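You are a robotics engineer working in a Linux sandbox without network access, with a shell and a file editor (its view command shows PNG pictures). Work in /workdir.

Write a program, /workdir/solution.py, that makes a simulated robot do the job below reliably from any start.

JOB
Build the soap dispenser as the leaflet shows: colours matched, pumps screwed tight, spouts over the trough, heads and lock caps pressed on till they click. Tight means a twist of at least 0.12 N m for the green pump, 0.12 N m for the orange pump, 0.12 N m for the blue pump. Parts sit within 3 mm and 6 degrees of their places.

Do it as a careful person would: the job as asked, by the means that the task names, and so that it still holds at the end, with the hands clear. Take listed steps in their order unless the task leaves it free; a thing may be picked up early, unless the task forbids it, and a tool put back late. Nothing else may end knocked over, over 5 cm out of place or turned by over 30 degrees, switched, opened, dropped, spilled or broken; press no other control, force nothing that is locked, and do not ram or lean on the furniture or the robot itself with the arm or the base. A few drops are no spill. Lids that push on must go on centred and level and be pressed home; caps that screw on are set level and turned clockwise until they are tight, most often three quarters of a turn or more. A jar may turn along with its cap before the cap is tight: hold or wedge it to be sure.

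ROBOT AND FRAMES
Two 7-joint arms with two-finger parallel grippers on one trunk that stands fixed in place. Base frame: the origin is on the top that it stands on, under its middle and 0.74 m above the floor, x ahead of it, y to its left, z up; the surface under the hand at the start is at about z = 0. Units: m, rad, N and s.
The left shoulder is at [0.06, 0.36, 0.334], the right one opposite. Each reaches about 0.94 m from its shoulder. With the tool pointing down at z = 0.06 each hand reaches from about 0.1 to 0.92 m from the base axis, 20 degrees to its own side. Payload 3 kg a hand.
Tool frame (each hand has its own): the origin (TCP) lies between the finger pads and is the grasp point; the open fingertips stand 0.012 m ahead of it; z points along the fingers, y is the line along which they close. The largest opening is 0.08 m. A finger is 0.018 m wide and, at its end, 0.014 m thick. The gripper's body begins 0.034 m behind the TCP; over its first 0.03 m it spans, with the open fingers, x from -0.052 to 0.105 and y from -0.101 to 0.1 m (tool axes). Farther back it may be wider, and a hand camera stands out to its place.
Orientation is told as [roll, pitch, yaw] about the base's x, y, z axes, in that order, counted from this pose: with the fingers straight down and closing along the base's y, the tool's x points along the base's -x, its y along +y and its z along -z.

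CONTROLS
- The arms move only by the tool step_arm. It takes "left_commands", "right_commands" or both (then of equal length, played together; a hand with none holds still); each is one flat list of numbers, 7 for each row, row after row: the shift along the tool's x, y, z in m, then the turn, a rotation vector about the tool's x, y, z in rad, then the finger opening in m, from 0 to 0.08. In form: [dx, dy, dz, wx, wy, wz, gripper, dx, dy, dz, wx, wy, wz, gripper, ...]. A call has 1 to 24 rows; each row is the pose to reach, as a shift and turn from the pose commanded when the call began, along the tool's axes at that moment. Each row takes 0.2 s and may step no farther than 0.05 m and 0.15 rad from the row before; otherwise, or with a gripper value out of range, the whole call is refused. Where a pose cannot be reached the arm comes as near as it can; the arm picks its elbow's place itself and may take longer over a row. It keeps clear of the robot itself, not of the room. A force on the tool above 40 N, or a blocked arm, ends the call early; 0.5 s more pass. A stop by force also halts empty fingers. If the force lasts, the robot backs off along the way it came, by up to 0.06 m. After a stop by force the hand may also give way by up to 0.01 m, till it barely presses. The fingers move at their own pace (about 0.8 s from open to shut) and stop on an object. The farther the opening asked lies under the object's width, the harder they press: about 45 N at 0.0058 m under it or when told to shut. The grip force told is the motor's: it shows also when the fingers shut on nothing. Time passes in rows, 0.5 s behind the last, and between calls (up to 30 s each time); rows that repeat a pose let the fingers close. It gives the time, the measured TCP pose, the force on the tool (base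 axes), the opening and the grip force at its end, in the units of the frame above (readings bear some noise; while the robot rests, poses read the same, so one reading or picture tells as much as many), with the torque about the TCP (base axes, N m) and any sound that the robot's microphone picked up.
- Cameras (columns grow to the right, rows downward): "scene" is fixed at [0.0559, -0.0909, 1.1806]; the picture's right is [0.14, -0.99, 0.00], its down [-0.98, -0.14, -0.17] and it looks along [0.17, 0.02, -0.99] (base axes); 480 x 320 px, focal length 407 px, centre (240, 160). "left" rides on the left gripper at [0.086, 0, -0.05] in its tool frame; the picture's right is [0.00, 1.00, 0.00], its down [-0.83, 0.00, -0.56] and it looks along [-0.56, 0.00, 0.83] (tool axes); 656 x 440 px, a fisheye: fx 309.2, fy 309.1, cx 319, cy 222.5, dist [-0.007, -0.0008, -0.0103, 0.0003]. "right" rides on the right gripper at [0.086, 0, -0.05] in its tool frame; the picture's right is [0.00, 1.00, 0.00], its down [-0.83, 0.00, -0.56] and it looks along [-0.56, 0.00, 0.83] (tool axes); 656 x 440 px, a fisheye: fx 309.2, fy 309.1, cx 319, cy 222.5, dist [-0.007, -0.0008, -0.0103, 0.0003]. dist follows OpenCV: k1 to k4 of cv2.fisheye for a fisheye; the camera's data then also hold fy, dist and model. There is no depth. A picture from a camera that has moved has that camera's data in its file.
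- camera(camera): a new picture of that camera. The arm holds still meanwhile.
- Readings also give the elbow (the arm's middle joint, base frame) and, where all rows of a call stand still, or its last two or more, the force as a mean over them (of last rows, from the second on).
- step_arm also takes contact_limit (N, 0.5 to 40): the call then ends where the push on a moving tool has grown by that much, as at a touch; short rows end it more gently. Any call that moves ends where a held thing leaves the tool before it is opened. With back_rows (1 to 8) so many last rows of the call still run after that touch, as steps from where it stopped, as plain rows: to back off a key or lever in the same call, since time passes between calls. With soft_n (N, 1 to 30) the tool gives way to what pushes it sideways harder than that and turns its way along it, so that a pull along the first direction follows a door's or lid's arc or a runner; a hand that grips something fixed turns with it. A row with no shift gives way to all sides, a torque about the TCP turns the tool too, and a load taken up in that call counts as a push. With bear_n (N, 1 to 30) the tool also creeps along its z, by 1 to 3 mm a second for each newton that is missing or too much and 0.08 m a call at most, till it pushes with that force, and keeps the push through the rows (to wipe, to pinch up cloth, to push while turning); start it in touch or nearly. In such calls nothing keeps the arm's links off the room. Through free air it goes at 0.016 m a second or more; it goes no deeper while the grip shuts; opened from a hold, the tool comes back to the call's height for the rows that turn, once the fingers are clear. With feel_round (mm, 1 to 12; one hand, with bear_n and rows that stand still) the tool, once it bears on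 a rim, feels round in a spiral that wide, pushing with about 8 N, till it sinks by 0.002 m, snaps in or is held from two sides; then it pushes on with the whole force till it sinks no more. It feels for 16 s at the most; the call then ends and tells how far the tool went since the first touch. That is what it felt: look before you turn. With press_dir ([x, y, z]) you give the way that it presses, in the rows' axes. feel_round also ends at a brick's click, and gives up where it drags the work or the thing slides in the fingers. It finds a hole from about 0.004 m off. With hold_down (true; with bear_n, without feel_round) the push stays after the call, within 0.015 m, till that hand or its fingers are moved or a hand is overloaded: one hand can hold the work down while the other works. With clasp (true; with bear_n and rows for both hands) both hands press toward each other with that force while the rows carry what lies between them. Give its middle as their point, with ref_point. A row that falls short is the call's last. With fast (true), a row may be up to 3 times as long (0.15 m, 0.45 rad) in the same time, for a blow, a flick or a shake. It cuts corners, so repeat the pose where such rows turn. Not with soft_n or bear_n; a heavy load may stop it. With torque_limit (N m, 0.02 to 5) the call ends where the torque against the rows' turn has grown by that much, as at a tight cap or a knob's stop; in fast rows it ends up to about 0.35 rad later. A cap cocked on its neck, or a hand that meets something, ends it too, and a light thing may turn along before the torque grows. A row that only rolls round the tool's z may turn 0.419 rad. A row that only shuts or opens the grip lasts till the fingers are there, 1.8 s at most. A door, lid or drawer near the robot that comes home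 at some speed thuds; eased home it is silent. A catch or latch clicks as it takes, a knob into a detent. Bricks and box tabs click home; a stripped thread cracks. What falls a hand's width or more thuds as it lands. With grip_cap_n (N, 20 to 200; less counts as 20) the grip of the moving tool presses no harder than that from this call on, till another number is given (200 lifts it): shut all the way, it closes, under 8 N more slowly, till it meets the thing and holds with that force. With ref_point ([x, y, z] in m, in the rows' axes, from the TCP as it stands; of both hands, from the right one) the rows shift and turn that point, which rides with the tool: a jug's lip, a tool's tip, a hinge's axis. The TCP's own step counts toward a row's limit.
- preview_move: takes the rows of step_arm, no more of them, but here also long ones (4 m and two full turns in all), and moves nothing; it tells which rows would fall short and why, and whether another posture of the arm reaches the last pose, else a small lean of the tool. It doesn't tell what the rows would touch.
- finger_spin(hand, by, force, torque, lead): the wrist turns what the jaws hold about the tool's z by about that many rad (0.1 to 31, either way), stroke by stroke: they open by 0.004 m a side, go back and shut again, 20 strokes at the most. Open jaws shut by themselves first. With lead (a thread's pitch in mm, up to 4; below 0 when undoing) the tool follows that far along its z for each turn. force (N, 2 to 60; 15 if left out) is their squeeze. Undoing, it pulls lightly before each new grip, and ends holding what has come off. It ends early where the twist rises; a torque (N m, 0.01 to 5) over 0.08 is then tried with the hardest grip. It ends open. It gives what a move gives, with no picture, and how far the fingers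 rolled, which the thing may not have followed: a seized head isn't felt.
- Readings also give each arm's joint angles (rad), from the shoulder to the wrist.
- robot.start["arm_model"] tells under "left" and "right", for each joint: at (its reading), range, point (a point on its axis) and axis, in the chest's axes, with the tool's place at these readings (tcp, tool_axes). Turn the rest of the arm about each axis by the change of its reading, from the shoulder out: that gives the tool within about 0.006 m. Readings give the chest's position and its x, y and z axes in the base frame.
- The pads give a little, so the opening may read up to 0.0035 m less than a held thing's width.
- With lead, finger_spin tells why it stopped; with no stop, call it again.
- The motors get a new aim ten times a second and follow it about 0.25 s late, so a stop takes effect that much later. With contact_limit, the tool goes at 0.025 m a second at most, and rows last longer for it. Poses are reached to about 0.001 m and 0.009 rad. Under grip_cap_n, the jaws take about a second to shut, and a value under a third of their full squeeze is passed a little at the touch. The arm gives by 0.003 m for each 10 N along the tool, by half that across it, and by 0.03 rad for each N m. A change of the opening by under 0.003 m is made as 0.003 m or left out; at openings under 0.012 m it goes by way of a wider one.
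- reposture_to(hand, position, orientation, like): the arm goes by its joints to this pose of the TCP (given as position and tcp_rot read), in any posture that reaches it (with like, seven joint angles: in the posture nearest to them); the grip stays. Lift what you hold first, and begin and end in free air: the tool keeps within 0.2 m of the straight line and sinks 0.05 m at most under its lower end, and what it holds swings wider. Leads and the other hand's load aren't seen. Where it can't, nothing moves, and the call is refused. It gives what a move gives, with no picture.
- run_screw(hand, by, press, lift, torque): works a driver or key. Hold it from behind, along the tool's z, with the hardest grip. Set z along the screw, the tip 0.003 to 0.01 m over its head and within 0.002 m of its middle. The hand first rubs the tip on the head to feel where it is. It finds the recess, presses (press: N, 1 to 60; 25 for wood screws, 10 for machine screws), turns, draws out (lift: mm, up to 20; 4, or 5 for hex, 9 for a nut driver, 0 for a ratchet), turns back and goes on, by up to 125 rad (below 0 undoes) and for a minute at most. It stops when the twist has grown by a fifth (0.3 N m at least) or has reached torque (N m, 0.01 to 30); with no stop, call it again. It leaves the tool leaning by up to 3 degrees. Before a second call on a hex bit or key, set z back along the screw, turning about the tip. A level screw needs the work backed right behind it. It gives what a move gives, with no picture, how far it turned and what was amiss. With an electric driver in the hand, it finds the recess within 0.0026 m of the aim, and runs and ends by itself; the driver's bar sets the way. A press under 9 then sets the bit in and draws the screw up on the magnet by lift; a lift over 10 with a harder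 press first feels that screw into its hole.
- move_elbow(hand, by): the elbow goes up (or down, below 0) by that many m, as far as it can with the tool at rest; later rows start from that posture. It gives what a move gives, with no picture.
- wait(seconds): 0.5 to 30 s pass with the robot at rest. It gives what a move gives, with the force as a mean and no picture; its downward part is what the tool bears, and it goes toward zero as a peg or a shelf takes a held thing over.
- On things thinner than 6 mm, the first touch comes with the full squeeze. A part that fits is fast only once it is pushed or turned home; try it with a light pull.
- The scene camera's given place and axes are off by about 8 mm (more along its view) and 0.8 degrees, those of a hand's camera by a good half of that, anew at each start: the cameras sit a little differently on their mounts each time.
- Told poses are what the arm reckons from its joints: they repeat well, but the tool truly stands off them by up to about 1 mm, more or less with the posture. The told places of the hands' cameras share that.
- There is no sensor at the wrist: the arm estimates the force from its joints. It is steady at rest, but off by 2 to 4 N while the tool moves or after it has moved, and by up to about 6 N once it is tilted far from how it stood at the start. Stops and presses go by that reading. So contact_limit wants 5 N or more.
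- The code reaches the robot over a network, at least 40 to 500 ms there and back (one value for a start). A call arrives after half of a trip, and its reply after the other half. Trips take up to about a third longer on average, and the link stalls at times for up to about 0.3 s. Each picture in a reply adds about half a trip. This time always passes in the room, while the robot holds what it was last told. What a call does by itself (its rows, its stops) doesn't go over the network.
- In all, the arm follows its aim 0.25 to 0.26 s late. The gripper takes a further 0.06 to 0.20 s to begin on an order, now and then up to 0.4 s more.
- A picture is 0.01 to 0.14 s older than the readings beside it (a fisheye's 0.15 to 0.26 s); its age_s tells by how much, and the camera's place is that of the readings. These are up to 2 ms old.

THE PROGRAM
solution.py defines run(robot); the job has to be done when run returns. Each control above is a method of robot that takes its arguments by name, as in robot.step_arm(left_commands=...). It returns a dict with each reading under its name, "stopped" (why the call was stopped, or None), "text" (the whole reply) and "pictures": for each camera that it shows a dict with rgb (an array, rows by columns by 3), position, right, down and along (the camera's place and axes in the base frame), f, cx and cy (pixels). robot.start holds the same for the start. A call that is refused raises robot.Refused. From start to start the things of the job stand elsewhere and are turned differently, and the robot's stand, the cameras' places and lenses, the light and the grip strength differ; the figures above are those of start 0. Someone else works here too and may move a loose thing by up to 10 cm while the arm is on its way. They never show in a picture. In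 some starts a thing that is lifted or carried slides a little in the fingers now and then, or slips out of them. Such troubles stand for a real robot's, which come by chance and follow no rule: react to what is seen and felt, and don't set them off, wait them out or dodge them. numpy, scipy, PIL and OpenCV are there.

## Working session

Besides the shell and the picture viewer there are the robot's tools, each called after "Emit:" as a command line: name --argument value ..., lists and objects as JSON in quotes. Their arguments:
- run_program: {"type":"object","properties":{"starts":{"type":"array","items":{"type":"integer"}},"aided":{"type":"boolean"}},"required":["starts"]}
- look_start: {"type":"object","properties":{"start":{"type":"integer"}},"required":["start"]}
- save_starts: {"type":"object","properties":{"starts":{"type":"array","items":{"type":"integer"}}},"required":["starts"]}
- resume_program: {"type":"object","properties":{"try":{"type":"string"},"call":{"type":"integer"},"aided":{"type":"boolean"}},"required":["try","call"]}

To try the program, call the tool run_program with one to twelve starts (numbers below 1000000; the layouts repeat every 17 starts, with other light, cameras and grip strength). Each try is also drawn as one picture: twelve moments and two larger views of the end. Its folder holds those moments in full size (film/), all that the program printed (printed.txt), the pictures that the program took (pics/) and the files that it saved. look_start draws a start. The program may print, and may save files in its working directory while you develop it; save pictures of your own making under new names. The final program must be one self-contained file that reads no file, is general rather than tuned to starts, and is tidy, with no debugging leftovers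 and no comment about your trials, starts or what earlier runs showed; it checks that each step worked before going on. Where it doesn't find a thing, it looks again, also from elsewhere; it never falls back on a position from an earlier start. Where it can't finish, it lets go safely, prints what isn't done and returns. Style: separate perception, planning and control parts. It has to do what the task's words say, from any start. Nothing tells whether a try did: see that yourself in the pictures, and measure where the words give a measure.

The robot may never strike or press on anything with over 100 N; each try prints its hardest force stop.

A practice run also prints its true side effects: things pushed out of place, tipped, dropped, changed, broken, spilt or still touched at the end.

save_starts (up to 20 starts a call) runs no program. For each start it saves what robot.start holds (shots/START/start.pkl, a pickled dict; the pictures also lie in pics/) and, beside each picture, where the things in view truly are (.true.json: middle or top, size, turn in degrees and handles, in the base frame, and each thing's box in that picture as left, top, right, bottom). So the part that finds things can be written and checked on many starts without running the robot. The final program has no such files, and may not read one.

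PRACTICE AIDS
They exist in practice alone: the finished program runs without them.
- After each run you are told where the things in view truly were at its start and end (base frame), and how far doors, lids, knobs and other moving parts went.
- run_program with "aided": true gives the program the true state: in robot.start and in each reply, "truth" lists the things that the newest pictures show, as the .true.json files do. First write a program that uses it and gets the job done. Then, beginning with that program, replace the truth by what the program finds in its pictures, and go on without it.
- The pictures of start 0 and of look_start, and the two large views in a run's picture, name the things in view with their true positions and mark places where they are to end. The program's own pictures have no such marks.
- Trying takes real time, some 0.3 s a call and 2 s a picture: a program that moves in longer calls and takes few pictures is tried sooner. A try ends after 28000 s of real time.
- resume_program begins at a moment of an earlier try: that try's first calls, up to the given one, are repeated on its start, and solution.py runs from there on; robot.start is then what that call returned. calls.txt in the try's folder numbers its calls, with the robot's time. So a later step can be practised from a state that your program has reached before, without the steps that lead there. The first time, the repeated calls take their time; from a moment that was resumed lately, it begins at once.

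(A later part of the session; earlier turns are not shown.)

```bash
cd /workdir && cat src/f_find.py
```

```text
# ======================================================================================
# Perception: finding things on the table
# ======================================================================================

LIKELY = 0.38   # support from which a thing counts as being where it was thought to be


def table_tint(views):
    """The commonest tint that the views show on the table in front of the robot."""
    points = np.stack(np.meshgrid(np.arange(0.1, 0.6, 0.004), np.arange(-0.45, 0.45, 0.004), [0.0]), -1).reshape(-1, 3)
    tints = np.vstack([sample(view.raw_tint, pixels)[sample(view.clear, pixels) > 0.99]
                       for view in views for pixels in [view.project(points)]])
    tint = np.median(tints, 0)
    for radius in (0.1, 0.06, 0.04, 0.03, 0.03):
        tint = tints[np.linalg.norm(tints - tint, axis=1) < radius].mean(0)
    return tint


def top_heights(kind, place, cells):
    """Height of a thing's top over each of the table's points; minus infinity beside the thing."""
    eye, local = np.r_[place[:2, 3], 50], inverse(place)
    rays = unit(np.c_[cells.reshape(-1, 2), np.zeros(cells.size // 2)] - eye)
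    depths = kind.shape.cast(apply(local, eye), rays @ local[:3, :3].T)[0]
    return (eye[2] + depths * rays[:, 2]).reshape(cells.shape[:-1])


class Survey:
    """What several views show of a part of the table, laid on level planes and seen from above."""

    CELL = 2.5 * MM

    def __init__(self, views, low=(-0.15, -0.95), high=(0.85, 1.05)):
        self.views = views
        self.classes = [view.classes() for view in views]
        self.cells = np.stack(np.meshgrid(*(np.arange(a, b, self.CELL) for a, b in zip(low, high)), indexing="ij"), -1)
        self.layers = {}
        self.known = []
        self.seated = []

    def erase(self, boxes, tints):
        """Takes out of the views what is explained by boxes with these tints."""
        corners = boxes.grown(2 * MM).corners()
        for view, classes in zip(self.views, self.classes):
            mask = np.zeros(classes.shape[:2], np.uint8)
            for box in corners:
                if view.within(view.project(box), -60).any():
                    seams = view.project(np.linspace(box[:, None], box, 3).reshape(-1, 3))
                    cv2.fillConvexPoly(mask, cv2.convexHull(seams.round().astype(np.int32)), 1)
            mask = cv2.dilate(mask, np.ones((3, 3))) > 0
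            classes[mask] *= ~np.isin(CLASSES, tints)
        self.layers.clear()

    def know(self, things):
        for thing in things:
            self.erase(thing.hull, [thing.tint, "grey", "glare"] + ["wood"] * (thing.tint == "orange"))
            self.known.append(thing)

    def layer(self, height):
        """For each tint, the share of the views that show it at each point of the plane. Near views count more."""
        height = round(height / (3 * MM)) * 3 * MM
        if height not in self.layers:
            points = np.dstack([self.cells, np.full(self.cells.shape[:2], height)]).astype(np.float32)
            shown = 0
            for view, classes in zip(self.views, self.classes):
                rays = apply(inverse(view.pose).astype(np.float32), points)
                pixels, weight = view.pixels(rays).astype(np.float32), np.sum(rays ** 2, -1, keepdims=True) ** -1.5
                shown += weight / 255 * cv2.remap(classes, pixels, None, cv2.INTER_LINEAR)
            self.layers[height] = dict(zip(CLASSES, np.moveaxis(shown / (shown.sum(-1, keepdims=True) + 0.3), -1, 0)))
        return self.layers[height]

    def table(self):
        """Where the table ends: its least and its greatest x and y."""
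        shown = self.layer(0)["table"] > 0.6
        xs, ys = self.cells[:, 0, 0], self.cells[0, :, 1]
        ends = []
        for places, shares, low in ((xs, shown[:, abs(ys) < 0.5].mean(1), 0), (ys, shown[(xs > 0.1) & (xs < 0.7)].mean(0), -0.4)):
            bare = places[shares < 0.08]
            ends.append((bare[bare < low].max(initial=places[0]), bare[bare > 0.45].min(initial=places[-1])))
        return np.transpose(ends)

    def matches(self, thing, rest, count=2, yaws=None):
        """The poses at which the footprint of the thing, resting so, best matches its tint; each with its score."""
        kind = thing.kind
        low, high = kind.shape.outline.at(rest).bounds()
        reach = math.hypot(*np.maximum(-low[0], high[0])[:2])
        half = math.ceil(reach / self.CELL) + 6
        steps = self.CELL * np.arange(-3 * half, 3 * half + 1) / 3
        tops = top_heights(kind, rest, np.stack(np.meshgrid(steps, steps, indexing="ij"), -1))
        level = kind.level * MM + rest[2, 3]
        inside = (tops > -MM) & (tops < level + 65 * MM)
        away = ndimage.distance_transform_edt(~inside) * self.CELL / 3
        around = (away > 2 * MM) & (away < 11 * MM) & np.isinf(tops)
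        template = cv2.blur(9 * (inside / inside.sum() - around / around.sum()), (3, 3))

        layer = self.layer(level)
        evidence = np.maximum(layer[thing.tint] + 0.7 * layer["glare"] - layer["table"], 0)
        if yaws is None:
            period = 2 * math.pi / kind.turns
            yaws = [0] if kind.turns == ROUND else np.arange(0, period, max(3 * MM / reach, 0.03))
        best, best_yaw = np.full(evidence.shape, -1.0, np.float32), np.zeros(evidence.shape)
        for yaw in yaws:
            turn = cv2.getRotationMatrix2D((3 * half, 3 * half), math.degrees(yaw), 1)
            scores = cv2.filter2D(evidence, -1, cv2.warpAffine(template, turn, template.shape)[::3, ::3],
                                  borderType=cv2.BORDER_CONSTANT)
            best_yaw[scores > best] = yaw
            best = np.maximum(best, scores)
        peaks = np.argwhere((best == ndimage.maximum_filter(best, 9)) & (best > 0.08))
        peaks = sorted(map(tuple, peaks), key=lambda peak: -best[peak])[:count]
        return [(float(best[peak]), planar(*self.cells[peak], 0, best_yaw[peak]) @ rest) for peak in peaks]

    def shows(self, thing, place):
        """The share of the thing's tint along its middle line, were it at the place."""
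        low, high = thing.kind.shape.outline.bounds()
        points = apply(place, np.linspace((0.8 * low[0, 0], 0, 0), (0.8 * high[0, 0], 0, 0), 12))
        layer = self.layer(place[2, 3] + thing.kind.level * MM)[thing.tint]
        return ndimage.map_coordinates(layer, ((points[:, :2] - self.cells[0, 0]) / self.CELL).T, order=1).mean()

    def nearest(self, place, count=4):
        """The views that show a place best."""
        point = apply(place, [(0, 0, 0.01)])
        views = [view for view in self.views if view.within(view.project(point))[0] and not view.hidden(point, self.known)[0]]
        return sorted(views, key=lambda view: distance(view.pose, place))[:count] or self.views[:1]

    def fit(self, thing, place):
        riders = self.seated if thing.kind is STAND else ()
        return fit(thing, place, self.nearest(place), play_of(thing, 3), self.known, upright(place), riders)

    def find(self, thing):
        """The likeliest fit of the thing anywhere in the survey, or None."""
        matches = [match for rest in thing.kind.rests for match in self.matches(thing, rest, 5)]
        belief, best = 0.0, None
        for score, place in sorted(matches, key=lambda match: -match[0]):
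            for twin in thing.kind.twins if 0.6 * math.sqrt(score) > belief else ():
                found = self.fit(thing, upright(place) @ planar(yaw=twin) @ inverse(upright(place)) @ place)
                if math.sqrt(score) * found.support ** 2 > belief:
                    belief, best = math.sqrt(score) * found.support ** 2, found
        return best


def upright(place):
    return planar(*place[:3, 3], yaw_of(place))


def play_of(thing, shift):
    """How far a thing that rests somewhere may be off, if its middle may be off by that many millimetres."""
    length = thing.kind.shape.outline.halves.max() / MM
    return spread(shift, shift, 0.5, 0, 0, 0 if thing.kind.turns == ROUND else math.degrees(shift / length) + 0.2)


def survey_of(world, views):
    """A survey of the table without the robot and the leaflet."""
    survey = Survey(views, world.table[0] + 0.025, world.table[1] - 0.025)
    survey.erase(ROBOT_FEET, ["grey", "glare"])
    survey.seated = world.seated
    if world.leaflet.pose is not None:
        survey.erase(world.leaflet.hull.grown(3 * MM), CLASSES[1:])
        survey.known.append(world.leaflet)
    return survey


def fit_leaflet(world, place, views):
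    for shift in (10, 4):
        place = fit(world.leaflet, place, views, spread(shift, shift, 0.5, 0.3, 0.2, shift / 6), [], upright(place)).pose
    return place


def find_leaflet(world, views):
    """The leaflet leans at the back of the table and faces the robot."""
    matches = survey_of(world, views).matches(world.leaflet, LEAFLET.rests[0], 1, np.radians(np.arange(-160, -20, 2)))
    return fit_leaflet(world, matches[0][1], views) if matches else None


def find_again(world, survey, thing):
    """Where a thing is now: at its last known place if the views bear that out, or else where it matches best."""
    if thing.kind is PLATE and world.holder.pose is not None:
        slot = max((world.holder.pose @ slot for slot in HOLDER_SLOTS), key=lambda slot: survey.shows(thing, slot))
        if survey.shows(thing, slot) > 0.3:
            return Fit(slot, 1.0, 0)
    if thing.kind is HOLDER and thing.pose is None:
        def plates_in(strip):
            return sum(survey.shows(plate, strip @ slot) for plate in world.of_kind(PLATE) for slot in HOLDER_SLOTS)

        strips = [place for _, place in survey.matches(thing, np.eye(4))]
        return survey.fit(thing, max(strips, key=plates_in)) if strips else None
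    options = [] if thing.pose is None else [survey.fit(thing, thing.pose)]
    if not options or options[0].support < thing.kind.sure + 0.1:
        options.append(survey.find(thing))
    return max(filter(None, options), key=lambda found: found.support, default=None)


def carrier_of(world, part):
    """The fixture on which a part rests, if any."""
    if world.stand.pose is not None:
        off = inverse(world.goal(part)) @ part.pose
        if math.hypot(*off[:2, 3]) < 3 * MM and abs(off[2, 3] - part.kind.proud / 2) < part.kind.proud / 2 + 3 * MM:
            return world.stand
    carrier = {PLATE: world.holder, PUMP: world.rack, HEAD: world.board, BAR: world.cradle}.get(part.kind)
    if carrier and carrier.pose is not None and part.pose[2, 3] > 4 * MM:
        return carrier if carrier.kind.shape.outline.at(carrier.pose).gaps_to_points(part.pose[None, :3, 3]).min() < 5 * MM else None
    return None


def locate(world, views):
    """Finds all that is not seated, big things first. Returns the things about which the views leave doubt."""
    if world.leaflet.pose is not None:
        world.leaflet.pose = fit_leaflet(world, world.leaflet.pose, views)
    survey, doubtful = survey_of(world, views), []
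    for kind in (STAND, BAR, BOTTLE, PUMP, TROUGH, RACK, HOLDER, BOARD, PLATE, HEAD, CAP):
        for thing in world.of_kind(kind):
            if thing.seated or thing.in_hand:
                continue
            found = find_again(world, survey, thing)
            if found is None or found.support < kind.sure:
                doubtful.append(thing)
            if found:
                world.move(thing, found.pose)
                survey.know([thing] + survey.seated * (kind is STAND))
    bar = world.part(BAR)
    if bar.loose and bar.pose[2, 3] > 6 * MM:
        world.cradle.pose = planar(*bar.pose[:2, 3], 0, yaw_of(bar.pose))
    for part in world.parts:
        if part.loose:
            part.on = carrier_of(world, part)
    return doubtful


# ======================================================================================
# Perception: close looks while at work
# ======================================================================================

def confirm(world, thing, views, shift):
    """Corrects the pose of a thing that may be off by some millimetres. Tells whether the views show it there."""
    riders = world.seated if thing is world.stand else []
    found = fit(thing, thing.pose, views, play_of(thing, shift), world.besides(thing, *riders), upright(thing.pose), riders)
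    there = found.support > LIKELY and distance(found.pose, thing.pose) < 10 * MM
    if there:
        world.move(thing, found.pose)
    return there


def sighted(world, thing, views):
    """Like confirm, for a thing that was last seen from afar."""
    return confirm(world, thing, views, 3) and confirm(world, thing, views, 1)


def fit_in_hand(world, part, held, view):
    """The part's pose in the tool's frame: about where it was, unless the view clearly shows that it has slid."""
    pivot = upright(view.tool @ planar(yaw=math.pi / 2)) @ planar(yaw=math.pi / 2)
    steady, slid = (fit(part, view.tool @ held, [view], play, world.things, pivot)
                    for play in (spread(0.5, 0.4, 0.4, 0.4, 0.6, 0.6), spread(4, 0.4, 4, 0.5, 6, 1)))
    scan = EdgeScan(part, steady.pose, view, world.things, 2)
    moves = np.sum(scan.pull * (apply(slid.pose @ inverse(steady.pose), scan.points) - scan.points), 1)
    found = slid if slid.support > steady.support + 0.1 and np.sum(np.abs(moves) > 3) > 2 else steady
    return Fit(inverse(view.tool) @ found.pose, found.support, found.count)
```

```bash
cd /workdir && cat src/h_control.py src/i_scout.py
```

```text
# ======================================================================================
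# Control: one hand's moves, grip and camera
# ======================================================================================

SWING = np.array([0.9] * 6 + [2.0])     # longest move of each joint in one call
TOUCH = 8                               # force that counts as a touch


class Trouble(Exception):
    """A step did not go as planned."""


def floats(values):
    return [float(value) for value in np.ravel(values)]


class Hand:
    """Drives one arm and keeps its latest readings."""

    def __init__(self, robot, world, name):
        self.robot, self.world, self.name = robot, world, name
        self.arm = ARMS[name]
        self.camera = None
        self.part, self.grip, self.held = None, None, None
        self._read(robot.start)
        self.aim = self.pose
        self.opening = min(WIDEST, self.width)

    def _read(self, reply):
        def reading(key):
            return reply[f"{self.name}_{key}"]

        self.pose = pose(reading("position"), Rotation.from_euler("xyz", reading("tcp_rot")).as_rotvec()) @ TOOL_DOWN
        self.force, self.torque = np.array(reading("contact_force")), np.array(reading("torque"))
        self.width = reading("gripper_width")
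        self.world.postures[self.name] = self.arm.from_readings(np.array(reading("joint angles")))
        self.stopped = reply.get("stopped")
        self.heard = reply.get("heard") or ""
        self.text = reply.get("text", "")
        self.short = "out of reach" in self.text
        if self.part:
            self.part.pose = self.pose @ self.held

    @property
    def posture(self):
        return self.world.postures[self.name]

    @property
    def boxes(self):
        return hand_boxes(self.width, self.part, self.held)

    def play(self, tools, **options):
        """Runs the tool through the poses, one row each. Tells whether it got to the end."""
        for first in range(0, len(tools), 24):
            steps = [inverse(self.aim) @ tool for tool in tools[first:first + 24]]
            rows = [[*step[:3, 3], *turn_of(step), self.opening] for step in steps]
            self._read(self.robot.step_arm(**{f"{self.name}_commands": floats(rows)}, **options))
            if self.stopped or self.short:
                self.aim = self.pose
                return False
            self.aim = self.aim @ pose(steps[-1][:3, 3], turn_of(steps[-1]))
        return True

    def move(self, *tools, step=0.025, **options):
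        return self.play(densely([self.aim, *tools], step, 0.12)[1:], **options)

    def open_to(self, opening):
        self.opening = opening
        return self.play([self.aim])

    def creep(self, *tools):
        """Moves on till the first touch. Tells whether there was none."""
        return self.move(*tools, step=0.008, contact_limit=TOUCH)

    def steer(self, tool, points):
        """Goes to the pose, and makes up for sticking joints till the points, which ride with the tool, are in line."""
        self.move(tool)
        for _ in range(3):
            if np.linalg.norm((apply(self.pose, points) - apply(tool, points))[:, :2], axis=1).max() < 0.5 * MM:
                break
            self.move(*between(self.aim, tool @ inverse(self.pose) @ self.aim, [0.6]))

    def bear(self, force, **options):
        """Pushes straight down for a second. Tells whether something clicked."""
        self.play([self.aim] * 5, bear_n=force, press_dir=floats(-self.aim[2, :3]), **options)
        self.aim = self.pose
        return bool(self.heard)

    def withdraw(self, tools):
        """Goes on through those of the poses that lie above the tool."""
        higher = [tool for tool in tools if tool[2, 3] > self.pose[2, 3] + MM]
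        return self.move(*higher)

    def spans(self, width):
        """Whether the shut fingers have something of that width between them."""
        return max(0.3 * width, width - 6 * MM) < self.width < width + 3 * MM

    def close_on(self, part, grip):
        """Shuts the fingers, which centre and square the part between them. Tells whether they hold it."""
        self.open_to(0)
        if self.spans(grip.width):
            lying = inverse(self.pose) @ part.pose
            held = shifted(inverse(grip.tool), (lying[:3, 3] - inverse(grip.tool)[:3, 3]) * (1, 0, 1))
            self.part, self.grip, self.held = part, grip, held if distance(held, inverse(grip.tool)) < 3 * MM else inverse(grip.tool)
            part.in_hand, part.on = True, None
        return part.in_hand

    def let_go(self):
        self.part.in_hand, self.part = False, None
        self.open_to(self.grip.open)

    def swing(self, posture, splits=2):
        """A straight move of the joints; one that is refused is tried again in halves."""
        tool = self.arm.tool(posture)
        angles = Rotation.from_matrix((tool @ TOOL_DOWN)[:3, :3]).as_euler("xyz")
        try:
            self._read(self.robot.reposture_to(hand=self.name, position=floats(tool[:3, 3]), orientation=floats(angles),
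                                               like=floats(self.arm.to_readings(posture))))
        except self.robot.Refused as refusal:
            if not splits:
                raise Trouble(f"the {self.name} arm refuses its path: {refusal}")
            self.swing((self.posture + posture) / 2, splits - 1)
            self.swing(posture, splits - 1)
        self.aim = self.pose if self.stopped else tool
        if self.stopped:
            raise Trouble(f"the {self.name} arm was stopped on its way: {self.stopped}")

    def travel(self, posture):
        """Goes to the posture round everything that is known, and over the clutter if it can."""
        for above in (CLUTTER, 0):
            space = Space(self.world, self.name, self.world.things, above, self.world.postures[OTHER[self.name]])
            path = space.path(posture, self.boxes)
            if path:
                break
        else:
            raise Trouble(f"the {self.name} arm finds no free path")
        for goal in path:
            count = math.ceil(np.abs((goal - self.posture) / SWING).max())
            for stop in np.linspace(self.posture, goal, count + 1)[1:]:
                self.swing(stop)

    def rest(self, seconds=0.5):
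        self._read(self.robot.wait(seconds=seconds))

    def look(self):
        self.rest()
        picture = self.robot.camera(camera=self.name)["pictures"][self.name]
        if self.camera is None:
            axes = Rotation.from_matrix(np.c_[picture["right"], picture["down"], picture["along"]])
            self.camera = Camera(inverse(self.pose) @ pose(picture["position"], axes.as_rotvec()), np.zeros(2))
        load = self.part and self.part.kind.shape.hull.at(self.held)
        return View(picture, self.pose, self.width, self.camera, arm_balls(self.world.postures), load)


class Crew:
    """Both hands. Only one of them is away from its parking posture at a time."""

    def __init__(self, robot, world):
        self.hands = {name: Hand(robot, world, name) for name in HANDS}

    def __iter__(self):
        return iter(self.hands.values())

    @property
    def loaded(self):
        return next((hand for hand in self if hand.part), None)

    def park(self, names=HANDS):
        for name in names:
            if np.abs(self.hands[name].posture - PARK).max() > 0.05:
                self.hands[name].travel(PARK)

    def bring(self, name, posture):
        self.park([OTHER[name]])
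        self.hands[name].travel(posture)
        return self.hands[name]
# ======================================================================================
# The job: getting to know the room and the things
# ======================================================================================

class Scout:
    """Takes the pictures that tell where the room and the things are."""

    def __init__(self, world, crew):
        self.world, self.crew = world, crew

    def views_from(self, stations):
        views = []
        for name, posture in stations:
            try:
                views.append(self.crew.bring(name, posture).look())
            except Trouble as trouble:
                print(f"a view is left out: {trouble}")
        return views

    def views_of(self, point, distances, count, hands=None):
        return self.views_from(vantages(self.world, hands or self.crew, point, distances, count))

    def overview(self):
        return self.views_from([(name, posture) for name in HANDS for posture in (PEER, PARK)])

    def learn_room(self):
        """Raises the hands and finds the table, the walls and the leaflet from above."""
        world = self.world
        ahead, left = np.max([hand.pose[:2, 3] for hand in self.crew], 0) + 0.13
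        world.room = Boxes.joined([blanket(0.28, beyond=0.42), walls(max(0.75, ahead), max(0.5, left))])
        for hand in self.crew:
            hand.move(raised(hand.aim, 0.1))
        self.crew.park()
        views = self.overview()
        for hand in self.crew:
            hand.camera.table_tint = table_tint([view for view in views if view.camera is hand.camera])
        world.table = Survey(views).table()
        world.leaflet.pose = find_leaflet(world, views)
        if world.leaflet.pose is not None:
            world.room = walls(*world.table[1])
        return views

    def calibrate(self, views):
        """Learns how each camera truly sits on its hand, from views all round the stand."""
        world = self.world
        for hand in self.crew:
            for _ in range(3):
                matches = survey_of(world, views).matches(world.stand, np.eye(4), 1)
                if matches:
                    place = matches[0][1]
                    around = self.views_of(place[:3, 3] + (0, 0, 0.02), (0.27, 0.35), 8, [hand])
                    trials = [calibrate(world.stand, place @ planar(yaw=twin), around, [world.leaflet])
                              for twin in STAND.twins if around]
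                    found, mount = max(trials, key=lambda trial: trial[0].support, default=(Fit(place, 0, 0), None))
                    if found.support > 0.65:
                        hand.camera.mount = mount
                        break
                views = self.overview()
            else:
                print(f"the {hand.name} camera stays as it was told")

    def survey(self):
        """Finds everything anew. Looks closer at what is in doubt, and elsewhere for what is missing."""
        world = self.world
        views = self.overview()
        if world.stand.pose is None:
            world.stand.pose = getattr(survey_of(world, views).find(world.stand), "pose", None)
        middle = np.mean(world.table, 0)[1] if world.stand.pose is None else world.stand.pose[1, 3]
        views += self.sweep((0.13, 0.42), middle + np.array([-0.39, -0.13, 0.13, 0.39]))
        doubtful = locate(world, views)
        for sweep in (((0.02, 0.28, 0.55), (-0.52, -0.26, 0, 0.26, 0.52)), ((0.15, 0.4), (-0.65, -0.2, 0.2, 0.65))):
            if not doubtful:
                break
            for thing in doubtful:
                if thing.pose is not None:
                    views += self.views_of(thing.pose[:3, 3], (0.27, 0.35), 2)
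            if any(thing.pose is None for thing in doubtful):
                views += self.sweep(sweep[0], middle + np.array(sweep[1]))
            doubtful = locate(world, views)
        return doubtful

    def sweep(self, xs, ys):
        stations = [station for x in xs for y in ys for station in vantages(self.world, self.crew, (x, y, 0), (0.35,), 1)]
        return self.views_from(sorted(stations, key=lambda station: (station[0], station[1][0])))
```

```bash
cd /workdir && cat src/j_job.py
```

```text
# ======================================================================================
# The job: building the dispenser
# ======================================================================================

ATTEMPTS = 7
GOES_ON = {PUMP: BOTTLE, HEAD: PUMP}
LEAD = 0.0032 / (2 * math.pi)                           # of a pump's thread, for each radian
TIGHT = 0.25                                            # twice what is asked: the reading of the twist is coarse


def corrected(tools, first):
    """The poses, moved together so that they begin at first."""
    return [first @ inverse(tools[0]) @ tool for tool in tools]


def far_apart(a, b):
    return distance(a, b) > 8 * MM or angle_between(a, b) > 0.15


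class Builder:
    """Carries out the steps of the leaflet and checks each of them."""

    def __init__(self, robot):
        self.world = World()
        self.crew = Crew(robot, self.world)
        self.scout = Scout(self.world, self.crew)

    def build(self):
        self.scout.calibrate(self.scout.learn_room())
        self.scout.survey()
        for part in self.world.parts:
            for _ in range(ATTEMPTS):
                try:
                    self.install(part)
                    break
                except Trouble as trouble:
                    print(f"{part}: {trouble}")
                    self.recover()
            else:
                return

    def install(self, part):
        for _ in range(6):
            if not part.seated:
                self.carry(part)
        if not part.seated:
            raise Trouble("it does not get to its seat")
        if not part.done:
            self.screw(part) if part.kind is PUMP else self.tap_home(part)

    def recover(self):
        """Takes note of a part that has left the fingers, and looks at everything anew."""
        hand = self.crew.loaded
        if hand and not hand.spans(hand.grip.width):
            hand.part.pose = planar(*hand.part.pose[:2, 3], 0, yaw_of(hand.part.pose)) @ hand.part.kind.rests[0]
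            hand.let_go()
        for hand in self.crew:
            if not hand.part:
                hand.open_to(WIDEST)
        self.scout.survey()

    def carry(self, part):
        """One carry that brings the part nearer to its seat."""
        world, hand = self.world, self.crew.loaded
        if world.stand.pose is None or part.pose is None:
            raise Trouble("it is nowhere to be seen")
        if hand:
            self.put(placing(world, hand.part, hand.name, hand.grip, hand.held, hand.part is part))
        else:
            way = next_transfer(world, part)
            if not way:
                raise Trouble("no hand can get at it")
            if self.take(way):
                self.put(way)

    def take(self, way):
        """Picks the part up. Tells whether it did: one that is not quite where it was thought to be needs a new plan."""
        world, part = self.world, way.part
        hand = self.crew.bring(way.hand, way.take.posture)
        hand.open_to(WIDEST)
        believed, views = part.pose, [hand.look()]
        if part.on:
            sighted(world, part.on, views)
        if not sighted(world, part, views):
            raise Trouble(f"the {part} is not where it was")
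        if far_apart(part.pose, believed):
            return False
        hand.open_to(way.grip.open)
        tools = [part.pose @ inverse(believed) @ tool for tool in way.take.tools]
        try:
            if not hand.creep(*tools[-1:1:-1]):
                raise Trouble("something is in the way")
            views.append(hand.look())
            if not confirm(world, part, views, 1):
                raise Trouble(f"the {part} is not where it was")
            tools = [part.pose @ inverse(believed) @ tool for tool in way.take.tools]
            if not hand.creep(tools[1], tools[0]):
                raise Trouble("something is in the way")
            if not hand.close_on(part, way.grip):
                hand.open_to(way.grip.open)
                raise Trouble("the fingers missed it")
        except Trouble:
            part.failed.add((way.hand, way.grip))
            raise
        finally:
            lifted = hand.withdraw(tools)
        if not lifted or not hand.spans(way.grip.width):
            raise Trouble("it did not come up with the hand")
        return True

    def aim(self, hand, way, closely):
        """Looks at the part in the fingers and at its seat. Gives the part's place and the tool's pose for it."""
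        world, part, view = self.world, way.part, hand.look()
        if not hand.spans(hand.grip.width):
            raise Trouble("it has slipped out")
        hand.held = fit_in_hand(world, part, hand.held, view).pose
        place = way.leave.place
        if way.seats:
            if not (confirm(world, world.stand, [view], 1) if closely else
                    sighted(world, world.stand, [self.look_past_bar(hand) if part.kind is BAR else view])):
                raise Trouble("the stand is not where it was")
            place = min(alike(part, world.goal(part)), key=lambda goal: angle_between(goal, way.leave.place))
            if closely and part.kind in GOES_ON:
                below = world.part(GOES_ON[part.kind], part.colour)
                confirm(world, below, [view], 0.7)
                place[:2, 3] = below.pose[:2, 3]
        return place, place @ inverse(hand.held)

    def look_past_bar(self, hand):
        """The bar in the hand hides the stand, unless the hand steps aside."""
        space, here = Space(self.world, hand.name, self.world.things), hand.aim
        for side in (0.06, -0.06, 0):
            aside = shifted(here, side * self.world.stand.pose[:3, 1])
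            if space.gap(hand.boxes, [aside])[0] > 0.01 and space.course([here, aside], hand.boxes, hand.posture[None]):
                break
        hand.move(aside)
        return hand.look()

    def put(self, way):
        """Brings the part in the hand to its place and lets go of it, unless that needs a new plan."""
        world, part, kind = self.world, way.part, way.part.kind
        if not way.leave:
            raise Trouble(f"there is no room to set the {part} down")
        hand = self.crew.bring(way.hand, way.leave.posture)
        place, tool = self.aim(hand, way, closely=False)
        if far_apart(tool, way.leave.tools[0]):
            return
        tools = corrected(way.leave.tools, tool)
        above = min(kind.entry, 0.021) + 0.004 if way.seats else 0.008
        try:
            if not hand.creep(*tools[-1:0:-1], raised(tool, above)):
                above = hand.pose[2, 3] - tool[2, 3] + 0.004
                if above > kind.entry + 0.016 or not hand.move(raised(tool, above)):
                    raise Trouble("something is in the way")
            place, tool = self.aim(hand, way, closely=True)
            tools = corrected(tools, tool)
            low, high = kind.shape.outline.bounds()
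            hand.steer(raised(tool, above), apply(hand.held, [(low[0, 0], 0, 0), (high[0, 0], 0, 0)]))
            hand.move(raised(hand.aim, -above - 0.005), step=0.004, contact_limit=TOUCH)
            if way.seats:
                self.seat(hand, place)
            hand.let_go()
            part.pose, part.on = place, world.stand if way.seats else None
            part.failed.clear()
        finally:
            hand.withdraw(tools)
        hand.open_to(WIDEST)
        if not way.seats and not sighted(world, part, [hand.look()]):
            raise Trouble(f"the {part} did not stay as it was set down")

    def seat(self, hand, place):
        """Makes sure that the part, which has just touched down, is in its seat, and presses it home if it clicks in."""
        part = hand.part

        def height():
            return part.pose[2, 3] - part.seat[2, 3] - part.kind.proud

        if not hand.spans(hand.grip.width):
            raise Trouble("it has slipped out")
        rim = min(part.kind.entry - part.kind.proud, 0.012) - 0.0012
        if height() > min(0.003, 0.6 * rim):
            hand.bear(10, feel_round=4)
            if height() > 0.6 * rim:
                raise Trouble("it does not go into its seat")
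        if part.kind in (CAP, HEAD):
            part.fast = any(hand.bear(force) for force in (15, 22, 30, 30))

    def work_on(self, part, height, opening, sweeps):
        """Brings a hand over a seated part. Gives the hand, the tool's poses from its work upward, and its sweep."""
        world = self.world
        plan = stance(world, part, height, opening, sweeps)
        if not plan:
            raise Trouble("no hand can get at it")
        hand = self.crew.bring(plan.hand, plan.posture)
        hand.open_to(WIDEST)
        believed, views = world.stand.pose, [hand.look()]
        if not sighted(world, world.stand, views) or far_apart(world.stand.pose, believed):
            raise Trouble("the stand is not where it was")
        found = fit(part, raised(world.goal(part), part.kind.proud / 2), views, spread(0.7, 0.7, 3), world.besides(part))
        if found.support < LIKELY:
            part.on = None
            raise Trouble("it is not on its seat")
        tool = world.stand.pose @ inverse(believed) @ plan.tools[0]
        tool[:2, 3] = found.pose[:2, 3]
        hand.open_to(opening)
        return hand, corrected(plan.tools, tool), plan.sweep

    def tap_home(self, part):
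        """Presses a cap or a head home with the shut fingertips."""
        top = part.kind.shape.outline.bounds()[1][0, 2]
        hand, tools, _ = self.work_on(part, top + FINGER_AHEAD, 0, [0])
        hand.creep(raised(tools[0], -0.003))
        for depth in (0.006, 0.009, 0.012):
            part.fast = hand.pose[2, 3] < tools[0][2, 3] + 0.002 or "snap" in hand.heard
            if not part.fast:
                hand.move(raised(hand.pose, -depth), step=0.002)
        hand.withdraw(tools)
        if not part.fast:
            raise Trouble("it does not click home")

    def screw(self, pump):
        """Turns the pump clockwise, stroke by stroke, till the twist is high and stays so."""
        opening = 0.042
        hand, tools, sweep = self.work_on(pump, 0.019, opening, [0.9, 0.6, 0.35])
        stroke = [tools[0] @ planar(z=LEAD * turn, yaw=turn - sweep) for turn in np.linspace(0, 2 * sweep, 2 + int(13 * sweep))]
        turned = 0.0
        try:
            hand.move(raised(stroke[0], 0.04))
            while not pump.fast:
                if turned > 25:
                    raise Trouble("it turns without getting tight")
                if not hand.creep(stroke[0]):
                    raise Trouble("something is in the way")
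                hand.open_to(0)
                if not hand.spans(pump.kind.grips[0].width):
                    raise Trouble("the fingers missed it")
                slack = hand.torque[2]
                ended = hand.play(stroke[1:], torque_limit=0.2)
                turned += angle_between(stroke[0], hand.pose)
                if not ended:
                    hand.play([hand.aim @ planar(yaw=0.1)] * 3)
                    pump.fast = hand.torque[2] - slack > TIGHT
                hand.open_to(opening)
                hand.move(stroke[0] if not pump.fast else hand.aim)
        finally:
            hand.open_to(opening)
            hand.withdraw([raised(hand.aim, 0.06)])

    def finish(self):
        """Leaves nothing in the hands, takes them out of the way and tells what is not done."""
        hand = self.crew.loaded
        try:
            if hand:
                self.put(placing(self.world, hand.part, hand.name, hand.grip, hand.held, False))
            self.crew.park()
        except Trouble as trouble:
            print(trouble)
        missing = [str(part) for part in self.world.parts if not part.done]
        print("not done: " + ", ".join(missing) if missing else "the dispenser is built")


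def run(robot):
    builder = Builder(robot)
    try:
        builder.build()
    except (Trouble, robot.Refused) as trouble:
        print(trouble)
    builder.finish()
```

```bash
cd /workdir && cat src/g_plan.py
```

```text
# ======================================================================================
# Planning: free space, postures, paths and transfers
# ======================================================================================

# Balls that cover the arm: link, centre in the link's frame, radius (mm).
BALLS = np.array([
    (0, 0, 0, 25, 88), (0, 0, 0, 70, 88), (0, 0, 0, 140, 74), (1, 0, 0, -130, 65), (1, 0, -30, -60, 65),
    (1, 0, -70, 0, 64), (1, 0, 0, 0, 64), (2, 0, 0, 70, 64), (2, 0, -60, 35, 62), (2, 0, -120, 0, 62),
    (2, 0, -180, 0, 62), (3, 0, 0, -90, 60), (3, 40, 25, -45, 58), (3, 83, 55, 0, 58), (4, 0, 0, 0, 58),
    (4, 0, 0, 55, 58), (4, -40, 45, 25, 58), (4, -83, 95, 0, 60), (5, 0, 0, -230, 60), (5, 0, 40, -180, 50),
    (5, 0, 75, -130, 38), (5, 0, 85, -75, 40), (5, 0, 80, 0, 54), (5, 0, 30, 0, 54), (6, 0, 0, 0, 54),
    (6, 45, 0, 0, 50), (6, 88, 35, 0, 50), (6, 88, -12, 0, 50), (7, 0, 0, 70, 48)])
BALL_LINKS, BALL_CENTRES, BALL_RADII = BALLS[:, 0], MM * BALLS[:, 1:4], MM * BALLS[:, 4]
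TRUNK_BALLS, MOVING_BALLS, WRIST_BALLS, ARM_BALLS = slice(0, 10), slice(5, None), slice(20, None), slice(0, 21)

# The plates of the arms, and the foot and the pole of the scene camera.
ROBOT_FITTINGS = Boxes.spanning(
    [((-0.095, 0.08), (side * 0.265, side * 0.455), (0, 0.025)) for side in (-1, 1)]
    + [((-0.045, 0.045), (-0.045, 0.045), (0, 0.06)), ((-0.06, 0.035), (-0.035, 0.035), (0, 0.092)),
       ((-0.1, 0.076), (-0.028, 0.028), (0.09, 0.111)), ((-0.2, 0.022), (-0.028, 0.028), (0.1, 0.3)),
       ((-0.25, 0), (-0.035, 0.035), (0.3, 1.2))])
ROBOT_FEET = Boxes.joined([ROBOT_FITTINGS, Boxes.spanning([((-0.03, 0.13), (side * 0.285, side * 0.435), (0, 0.1)) for side in (-1, 1)])])

FINGER_GAP = 0.0008     # least room at work: for the fingers,
PALM_GAP = 0.0025       # for the rest of the hand,
LINK_GAP = 0.02         # and for the arm
SELF_GAP = 0.011        # between the parts of one arm
OTHER_GAP = 0.03        # between the two arms
TRAVEL_GAP = 0.025      # room wanted round the hand and its load on the way
JOINT_SLACK = 0.05
CLUTTER = 0.11          # height of the things that anybody may have moved
PARK = np.array([0, -0.55, 0, -1.75, 0, 1.2, math.pi / 4])
PEER = np.array([0, -0.4, 0, -1.9, 0, 0.95, math.pi / 4])
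DOWNWARD = 0.6          # pitch of the tool at which its camera looks straight down


def ball_centres(frames):
    links = frames[..., BALL_LINKS, :3, :]
    return (links[..., :3] @ BALL_CENTRES[:, :, None])[..., 0] + links[..., 3]


def ball_gap(centres, radii, other_centres, other_radii):
    apart = np.linalg.norm(centres[..., :, None, :] - other_centres[..., None, :, :], axis=-1)
    return (apart - radii[:, None] - other_radii).min((-1, -2))


def arm_balls(postures):
    """Centres and radii of the balls that cover both arms."""
    return np.vstack([np.c_[ball_centres(ARMS[hand].frames(postures[hand])), BALL_RADII] for hand in HANDS])


def walls(ahead, left):
    return Boxes.spanning([((ahead, 2), (-2, 2), (0, 2)), ((-2, 2), (left, 2), (0, 2))])


def blanket(height, beyond=-2):
    """A layer that stands for whatever may be on the table."""
    return Boxes.spanning([((beyond, 2), (-2, 2), (-1, height))])


class Space:
    """The free space of one arm among the given things, above the given height and beside the other arm."""

    def __init__(self, world, hand, things, above=0.0, other_posture=PARK):
        self.arm = ARMS[hand]
        self.posture = world.postures[hand]
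        frames = ARMS[OTHER[hand]].frames(other_posture)
        self.other_centres = ball_centres(frames)
        room = [blanket(above), ROBOT_FITTINGS, world.room, hand_boxes(WIDEST).at(frames[-1]).grown(0.01)]
        self.obstacles = Boxes.joined(room + [thing.hull for thing in things])

    def gap(self, boxes, tools, enough=TRAVEL_GAP):
        """Room round boxes that ride with the tool, at each of the tool's poses."""
        return boxes.at(np.asarray(tools)).gaps_to(self.obstacles, enough).min(-1)

    def lets_work(self, tools, opening):
        return self.gap(PALM, tools, 0.01).min() > PALM_GAP and self.gap(fingers(opening), tools, 0.003).min() > FINGER_GAP

    def arm_gap(self, frames, boxes):
        """Room to spare round the links, and between the parts of the robot."""
        centres = ball_centres(frames)
        moving, radii = centres[..., MOVING_BALLS, :], BALL_RADII[MOVING_BALLS]
        low, high = self.obstacles.bounds()
        cloud, margin = moving.reshape(-1, len(radii), 3), radii[:, None] + LINK_GAP + 0.03
        within = (low[:, None] < cloud.max(0) + margin) & (high[:, None] > cloud.min(0) - margin)
        near = self.obstacles[within.all(2).any(1)]
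        to_room = (near.gaps_to_points(moving).min(-1, initial=1) - radii).min(-1) - LINK_GAP
        hand = boxes.at(frames[..., -1, :, :])
        to_hand = (hand.gaps_to_points(centres[..., ARM_BALLS, :]).min(-1) - BALL_RADII[ARM_BALLS]).min(-1) - SELF_GAP
        to_trunk = ball_gap(centres[..., WRIST_BALLS, :], BALL_RADII[WRIST_BALLS], centres[..., TRUNK_BALLS, :], BALL_RADII[TRUNK_BALLS])
        other_radii = BALL_RADII + np.where(BALL_LINKS > 0, OTHER_GAP, SELF_GAP)
        to_other = np.minimum((hand.gaps_to_points(self.other_centres).min(-1) - other_radii).min(-1),
                              ball_gap(moving, radii, self.other_centres, other_radii))
        return np.minimum.reduce([to_room, to_hand, to_trunk - SELF_GAP, to_other])

    def strain(self, postures):
        """How awkward the postures are: near a joint's limit, stretched out or twisted."""
        slack = np.maximum(self.arm.slack(postures), 0.01)
        stretch = np.maximum(postures[..., 3] + 1.5, 0)
        return 0.04 / slack + 1.2 * stretch ** 2 + 0.08 * postures[..., 2] ** 2 + 0.08 * postures[..., 4] ** 2

    def course(self, tools, boxes=PALM, postures=None):
        """The easiest way for the arm to carry the tool through the poses: its cost and its posture at each."""
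        tools = densely(tools)
        postures = self.arm.postures(tools[0]) if postures is None else postures
        postures = postures[self.arm.slack(postures) > JOINT_SLACK]
        postures = postures[np.argsort(self.strain(postures))]
        tracks = postures[::max(1, len(postures) // 40), None]
        for tool in tools[1:]:
            if len(tracks):
                postures, reached = self.arm.follow(tracks[:, -1], tool)
                good = reached & (self.arm.slack(postures) > JOINT_SLACK) & (postures[:, 3] < -0.55)
                good &= np.abs(postures - tracks[:, -1]).max(1) < 0.5
                tracks = np.concatenate([tracks, postures[:, None]], 1)[good]
        costs = self.strain(tracks).max(1) + 0.05 * np.abs(tracks[:, -1] - self.posture).max(1)
        best = None
        for first in range(0, len(tracks), 8):
            some = np.argsort(costs)[first:first + 8]
            if best and costs[some[0]] > best[0]:
                break
            gaps = self.arm_gap(self.arm.frames(tracks[some]), boxes).min(1)
            for index, gap in zip(some, gaps):
                cost = costs[index] + 15 * max(0, 0.03 - gap)
                if gap > 0 and (not best or cost < best[0]):
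                    best = cost, tracks[index]
        return best

    def path(self, goal, boxes):
        """Postures that lead by straight joint moves from the present one to the goal, or None."""
        ends = self.arm.frames(np.array([self.posture, goal]))
        end_gaps = self.gap(boxes, ends[:, -1])
        end_gaps -= 0.3 * np.abs(end_gaps) + 0.001
        link_gap = min(0, self.arm_gap(ends, boxes).min() - 0.002)

        def free(postures):
            frames = self.arm.frames(postures)
            away = np.linalg.norm(frames[:, None, -1, :3, 3] - ends[:, -1, :3, 3], axis=2)
            wanted = np.minimum((end_gaps + 0.1 * away).min(1), TRAVEL_GAP - 0.001)
            return (self.gap(boxes, frames[:, -1]) > wanted) & (self.arm_gap(frames, boxes) > link_gap)

        @functools.cache
        def linked(i, j):
            count = 2 + int(np.abs(nodes[i] - nodes[j]).sum() / 0.04)
            postures = np.linspace(nodes[i], nodes[j], count)
            return free(postures[count // 8::max(1, count // 4)]).all() and free(postures).all()

        nodes = np.array([self.posture, goal])
        if linked(0, 1):
            return [goal]
        random = np.random.default_rng(0)
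        vias = self.posture + random.uniform(-0.3, 1.3, (300, 1)).clip(0, 1) * (goal - self.posture)
        vias += random.uniform(0, 1, (300, 1)) * (PARK - vias) * (0.3, 1, 0.5, 1, 0.5, 1, 0.1)
        vias += random.uniform(0, 0.4, (300, 1)) * random.normal(size=(300, 7))
        vias = vias[self.arm.slack(vias) > 0.1]
        nodes = np.vstack([nodes, vias[free(vias)]])
        lengths = np.linalg.norm(nodes[:, None] - nodes, axis=2) + 0.3
        for _ in range(400):
            total, before = csgraph.dijkstra(lengths, indices=0, return_predecessors=True)
            if np.isinf(total[1]):
                break
            route = [1]
            while route[0]:
                route.insert(0, before[route[0]])
            blocked = next((step for step in zip(route, route[1:]) if not linked(*sorted(step))), None)
            if blocked is None:
                return list(nodes[route[1:]])
            lengths[blocked] = lengths[blocked[::-1]] = 0
        return None


def densely(tools, step=0.02, turn=0.2):
    """The poses with more between them, on straight lines."""
    dense = [tools[0]]
    for a, b in zip(tools, tools[1:]):
        count = math.ceil(max(distance(a, b) / step, angle_between(a, b) / turn, 0.01))
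        dense += between(a, b, np.arange(1, count + 1) / count)
    return dense


def hand_boxes(opening, part=None, held=None):
    """Boxes round the hand and round the part that it holds, in the tool's frame."""
    return Boxes.joined([PALM, fingers(opening)] + ([part.kind.shape.hull.at(held)] if part else []))


@dataclass
class Visit:
    """How the hand comes to a part's place: the tool's poses from there outward, and the posture at the last."""
    place: np.ndarray
    tools: list
    posture: np.ndarray
    cost: float


@dataclass
class Transfer:
    """One carry of a part, to its seat or to a free spot of the table."""
    part: Thing
    hand: str
    grip: Grip
    take: Visit
    leave: Visit = None
    seats: bool = False

    @property
    def cost(self):
        return self.grip.cost + self.take.cost + (self.leave.cost if self.leave else 0)


def ways_out(tool, rise, boxes):
    """Ways from a working pose into free air, with their costs: straight up, on along the fingers, over the clutter."""
    clear = raised(tool, rise + 0.006)
    back = -tool[:3, 2]
    steps = ((0.04, 0), (0, 0.04), (0.07, 0), (0.1, 0), (0.14, 0), (0.02, 0))
    for index, (along, up) in enumerate(steps):
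        bend = shifted(clear, along * back + (0, 0, up))
        lacking = max(0, CLUTTER + TRAVEL_GAP - boxes.at(bend).bounds()[0][:, 2].min())
        for rest in sorted({lacking, lacking + 0.04, lacking / 2, 0}):
            yield 0.02 * index + 4 * abs(rest - lacking), [tool, clear, bend, raised(bend, rest)]


def visit(space, part, places, held, opening, rise):
    """The best visit to one of the places, for a part that lies at held in the tool's frame."""
    loaded = hand_boxes(opening, part, held)
    outer = Boxes.joined([loaded, fingers(WIDEST)])
    load = part.kind.shape.hull.at(held)
    working = np.array(places) @ inverse(held)
    palm_gaps, finger_gaps = space.gap(PALM, working, 0.015), space.gap(fingers(opening), working, 0.003)
    crowding = 25 * (0.015 - palm_gaps) + 100 * (0.003 - finger_gaps)
    fitting = np.flatnonzero((palm_gaps > PALM_GAP) & (finger_gaps > FINGER_GAP))
    reached = [(crowding[index] + course[0], index) for index in fitting for course in [space.course([working[index]], loaded)] if course]
    best = None
    for least, index in sorted(reached)[:6]:
        if best and least + 0.15 > best.cost:
            break
        costs, ways = zip(*ways_out(working[index], rise, outer))
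        rooms = space.gap(outer, [way[-1] for way in ways])
        costs = costs + 40 * (TRAVEL_GAP - rooms) + crowding[index]
        for cost, room, tools in sorted(zip(costs, rooms, ways), key=lambda option: option[0]):
            if best and cost > best.cost:
                break
            if room > 0.008 and space.lets_work(densely(tools, 0.01), opening):
                course = space.gap(load, densely(tools[1:], 0.01)[1:], 0.003).min() > 0.001 and space.course(tools, loaded)
                if course:
                    if not best or cost + course[0] < best.cost:
                        best = Visit(places[index], tools, course[1][-1], cost + course[0])
                    break
    return best


def alike(part, place):
    return [place @ turn for turn in part.kind.symmetries]


def spaces_among(world, things):
    return {hand: Space(world, hand, things) for hand in HANDS}


def takes(spaces, part, start, grips):
    """The ways to take the part at start, the plainest grips first."""
    for grip in sorted(grips, key=lambda grip: grip.cost):
        held = inverse(grip.tool)
        if PALM.gaps_to(part.kind.shape.hull.at(held), 0.01).min() > PALM_GAP:
            places = [place @ grip.tool @ planar(y=grip.drag) @ held for place in alike(part, start)]
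            for hand, space in spaces.items():
                take = (hand, grip) not in part.failed and visit(space, part, places, held, grip.open, part.kind.lift)
                if take:
                    yield Transfer(part, hand, grip, take)


def varied(grip, turn, random):
    spare = min(abs(grip.drag) + 0.003, (WIDEST - grip.width - 0.008) / 2)
    yaw, rise, shift, tilt, drag = random.uniform(-1, 1, 5) * (0.13, 0.002, 0.004, 0.11, 0.005)
    tool = turn @ planar(yaw=yaw) @ raised(grip.tool, rise) @ pose((shift, 0, 0), (0, tilt, 0))
    return Grip(tool, grip.width, max(grip.cost, ROUGH), np.clip(grip.drag + drag, -spare, spare))


def odd_grips(world, part):
    """For a part that is hemmed in: the roomiest of many grips that lie between the usual ones."""
    random, spaces = np.random.default_rng(0), spaces_among(world, world.besides(part)).values()
    feet = arm_balls({hand: PARK for hand in HANDS})[np.tile(BALL_LINKS == 0, 2)]
    space, fitting, rated = next(iter(spaces)), [], []
    for grip in part.kind.grips:
        odd = [varied(grip, turn, random) for turn in part.kind.symmetries * (240 // part.kind.turns)]
        tools = np.array([part.pose @ grip.tool @ planar(y=grip.drag) for grip in odd])
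        rooms = np.minimum.reduce([(PALM.at(tools).gaps_to_points(feet[:, :3]).min(-1) - feet[:, 3]).min(-1) - SELF_GAP,
                                   space.gap(PALM, tools) - PALM_GAP, 4 * (space.gap(fingers(grip.open), tools) - FINGER_GAP)])
        fitting += [(rooms[index], odd[index], tools[index]) for index in np.flatnonzero(rooms > 0)[:40]]
    for index, space in itertools.product(random.permutation(len(fitting))[:400], spaces):
        room, grip, tool = fitting[index]
        postures = space.arm.postures(tool, 40)
        postures = postures[space.arm.slack(postures) > JOINT_SLACK]
        if len(postures):
            rated.append((min(room, space.arm_gap(space.arm.frames(postures), PALM).max()), grip))
    return [grip for room, grip in sorted(rated, key=lambda option: -option[0])[:30] if room > 0]


def seat_visit(space, world, part, grip, held):
    return None if grip.rough else visit(space, part, alike(part, world.goal(part)), held, grip.open, part.kind.entry)


def seating(world, part, start, things):
    """The cheapest way to carry the part from start to its seat in one grip, or None."""
    spaces, best = spaces_among(world, things), None
    for way in takes(spaces, part, start, [grip for grip in part.kind.grips if not grip.rough]):
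        if best and way.grip.cost + 0.2 > best.cost:
            break
        way.leave, way.seats = seat_visit(spaces[way.hand], world, part, way.grip, inverse(way.grip.tool)), True
        if way.leave and (not best or way.cost < best.cost):
            best = way
    return best


def easiest_takes(world, part, things, count, grips=None):
    ways = itertools.islice(takes(spaces_among(world, things), part, part.pose, grips or part.kind.grips), count)
    return sorted(ways, key=lambda way: way.cost)


def ease(world, part, things):
    return min([way.cost for way in easiest_takes(world, part, things, 2)], default=np.inf)


def at_its_turn(world, part):
    """The other things as they will stand once all parts before this one are seated."""
    earlier = world.parts[:world.parts.index(part)]
    return [replace(other, pose=world.goal(other)) for other in earlier] + world.besides(part, *earlier)


def free_spots(world, part, hand):
    """Places on the table for the part, far from everything else and handy for the hand; the best first."""
    low, high = np.maximum(world.table[0] + 0.15, (0.14, -0.75)), np.minimum(world.table[1] - 0.15, (0.62, 0.75))
    yaws = np.arange(0, 2 * math.pi / part.kind.turns, math.pi / 4)
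    spots = np.array([planar(x, y, 0, yaw) for x in np.arange(low[0], high[0], 0.04)
                      for y in np.arange(low[1], high[1], 0.04) for yaw in yaws])
    column = part.kind.shape.outline.grown(np.array([0, 0, 0.1]))
    others = Boxes.joined([ROBOT_FEET] + [thing.hull for thing in world.besides(part)])
    room = column.at(spots).gaps_to(others, 0.12)[:, 0]
    reach = np.linalg.norm(spots[:, :2, 3] - ARMS[hand].base[:2, 3], axis=1)
    onward = np.linalg.norm(spots[:, :2, 3] - world.stand.pose[:2, 3], axis=1)
    costs = 4 * np.maximum(np.abs(reach - 0.45) - 0.12, 0) + onward - 12 * room
    chosen = []
    for index in np.argsort(costs):
        if room[index] > 0.03 and all(distance(spots[index], spot) + 0.1 * angle_between(spots[index], spot) > 0.07 for spot in chosen):
            chosen.append(spots[index])
            yield spots[index]
            if len(chosen) == 12:
                return


def spot_visit(space, world, part, grip, held, limit):
    """A visit to a free spot from which the part can be seated at its turn for less than the limit, or None."""
    for spot in free_spots(world, part, space.arm.hand):
        leave = visit(space, part, alike(part, spot), held, grip.open, 0.004)
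        onward = leave and leave.cost < 2 and seating(world, part, spot, at_its_turn(world, part))
        if onward and onward.cost < limit:
            return leave
    return None


def relay(world, part, limit=np.inf, grips=None):
    """A way to bring the part out into the open, or None."""
    for way in easiest_takes(world, part, world.besides(part), 12, grips)[:4] if part.kind is not PUMP else ():
        way.leave = spot_visit(Space(world, way.hand, world.besides(part)), world, part, way.grip, inverse(way.grip.tool), limit)
        if way.leave:
            return way
    return None


def hemmed_in(world, part):
    """A way to bring a part out into the open that none of the usual grips can take, or None."""
    odd = odd_grips(world, part)
    return relay(world, part, grips=odd) if odd else None


def near(thing, other, reach):
    return thing.kind.shape.outline.at(thing.pose).gaps_to(other.kind.shape.outline.at(other.pose), reach)[0] < reach


def next_transfer(world, part):
    """The next carry on the way to seating the part, or None.

    A later part that the growing dispenser would shut in is fetched out first. A part that cannot go to its seat
    in one grip is set down in the open, and if it cannot be taken at all, a neighbour is.
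    """
    loose = [other for other in world.parts if other is not part and other.loose]
    for other in loose:
        if near(other, world.stand, 0.12):
            later = ease(world, other, at_its_turn(world, other))
            now = ease(world, other, world.besides(other)) if later > 2 else later
            way = hemmed_in(world, other) if np.isinf(now) else later > now + 1.5 and relay(world, other)
            if way:
                return way
    way = seating(world, part, part.pose, world.besides(part))
    if way and way.cost < way.take.cost + ROUGH:
        return way
    way = relay(world, part, way.cost - way.take.cost - 1 if way else np.inf) or way
    neighbours = sorted((other for other in loose if near(other, part, 0.1)), key=lambda other: distance(other.pose, part.pose))
    return way or next(filter(None, (relay(world, other) for other in neighbours)), None) or hemmed_in(world, part)


def placing(world, part, hand, grip, held, seats):
    """Where a part that is in the hand goes: to its seat if that is wanted and can be done, or else to a free spot."""
    space = Space(world, hand, world.things)
    leave = seats and seat_visit(space, world, part, grip, held)
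    return Transfer(part, hand, grip, None, leave or spot_visit(space, world, part, grip, held, np.inf), bool(leave))


@dataclass
class Stance:
    """How a hand works straight down on a seated part: the tool's poses from there upward, and its sweep to each side."""
    hand: str
    tools: list
    posture: np.ndarray
    sweep: float


def stance(world, part, height, opening, sweeps):
    """The easiest stance with the tool that high over the part's seat, or None."""
    best, boxes = (np.inf, None), hand_boxes(opening)
    for hand, space in spaces_among(world, world.besides(part)).items():
        for sweep, yaw in itertools.product(sweeps, np.radians(np.arange(0, 360, 30))):
            tool = world.goal(part) @ planar(z=height, yaw=yaw) @ TOOL_DOWN
            tools = [tool @ planar(yaw=sweep), tool @ planar(yaw=-sweep), tool @ planar(z=-0.06)]
            course = space.lets_work(densely(tools), opening) and space.course(tools, boxes)
            cost = course and course[0] + 2 * (sweeps[0] - sweep) - 100 * space.gap(fingers(opening), densely(tools), 0.008).min()
            if course and cost < best[0]:
                best = cost, Stance(hand, [tool, tools[-1]], course[1][-1], sweep)
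    return best[1]


def sight(point, away, yaw, pitch, mount):
    """The tool's pose at which its camera looks at the point from that far."""
    tool = planar(yaw=yaw) @ pose(turn=(0, pitch, 0)) @ TOOL_DOWN
    return shifted(tool, point - apply(tool @ mount, (0, 0, away)))


def vantages(world, hands, point, distances, count):
    """Hands and postures that show the point from as many different sides as possible, in a handy order."""
    options = []
    for hand in hands:
        space, boxes, mount = Space(world, hand.name, world.things, CLUTTER + 0.015), hand.boxes, hand.camera.mount
        for yaw, pitch in itertools.product(np.radians(np.arange(-135, 181, 45)), (0, DOWNWARD)):
            for away in distances:
                tool = sight(point, away, yaw, pitch, mount)
                course = space.gap(boxes, [tool])[0] >= TRAVEL_GAP and space.course([tool], boxes)
                if course:
                    options.append((course[0] + 3 * away, hand.name, course[1][-1], tool @ mount))
                    break
    chosen = []
    while options and len(chosen) < count:
        novelty = [min([angle_between(eye, other[3]) + 4 * distance(eye, other[3]) for other in chosen], default=0) - cost
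                   for cost, _, _, eye in options]
        chosen.append(options.pop(np.argmax(novelty)))
    return [(hand, posture) for _, hand, posture, _ in sorted(chosen, key=lambda option: (option[1], option[2][6]))]
```

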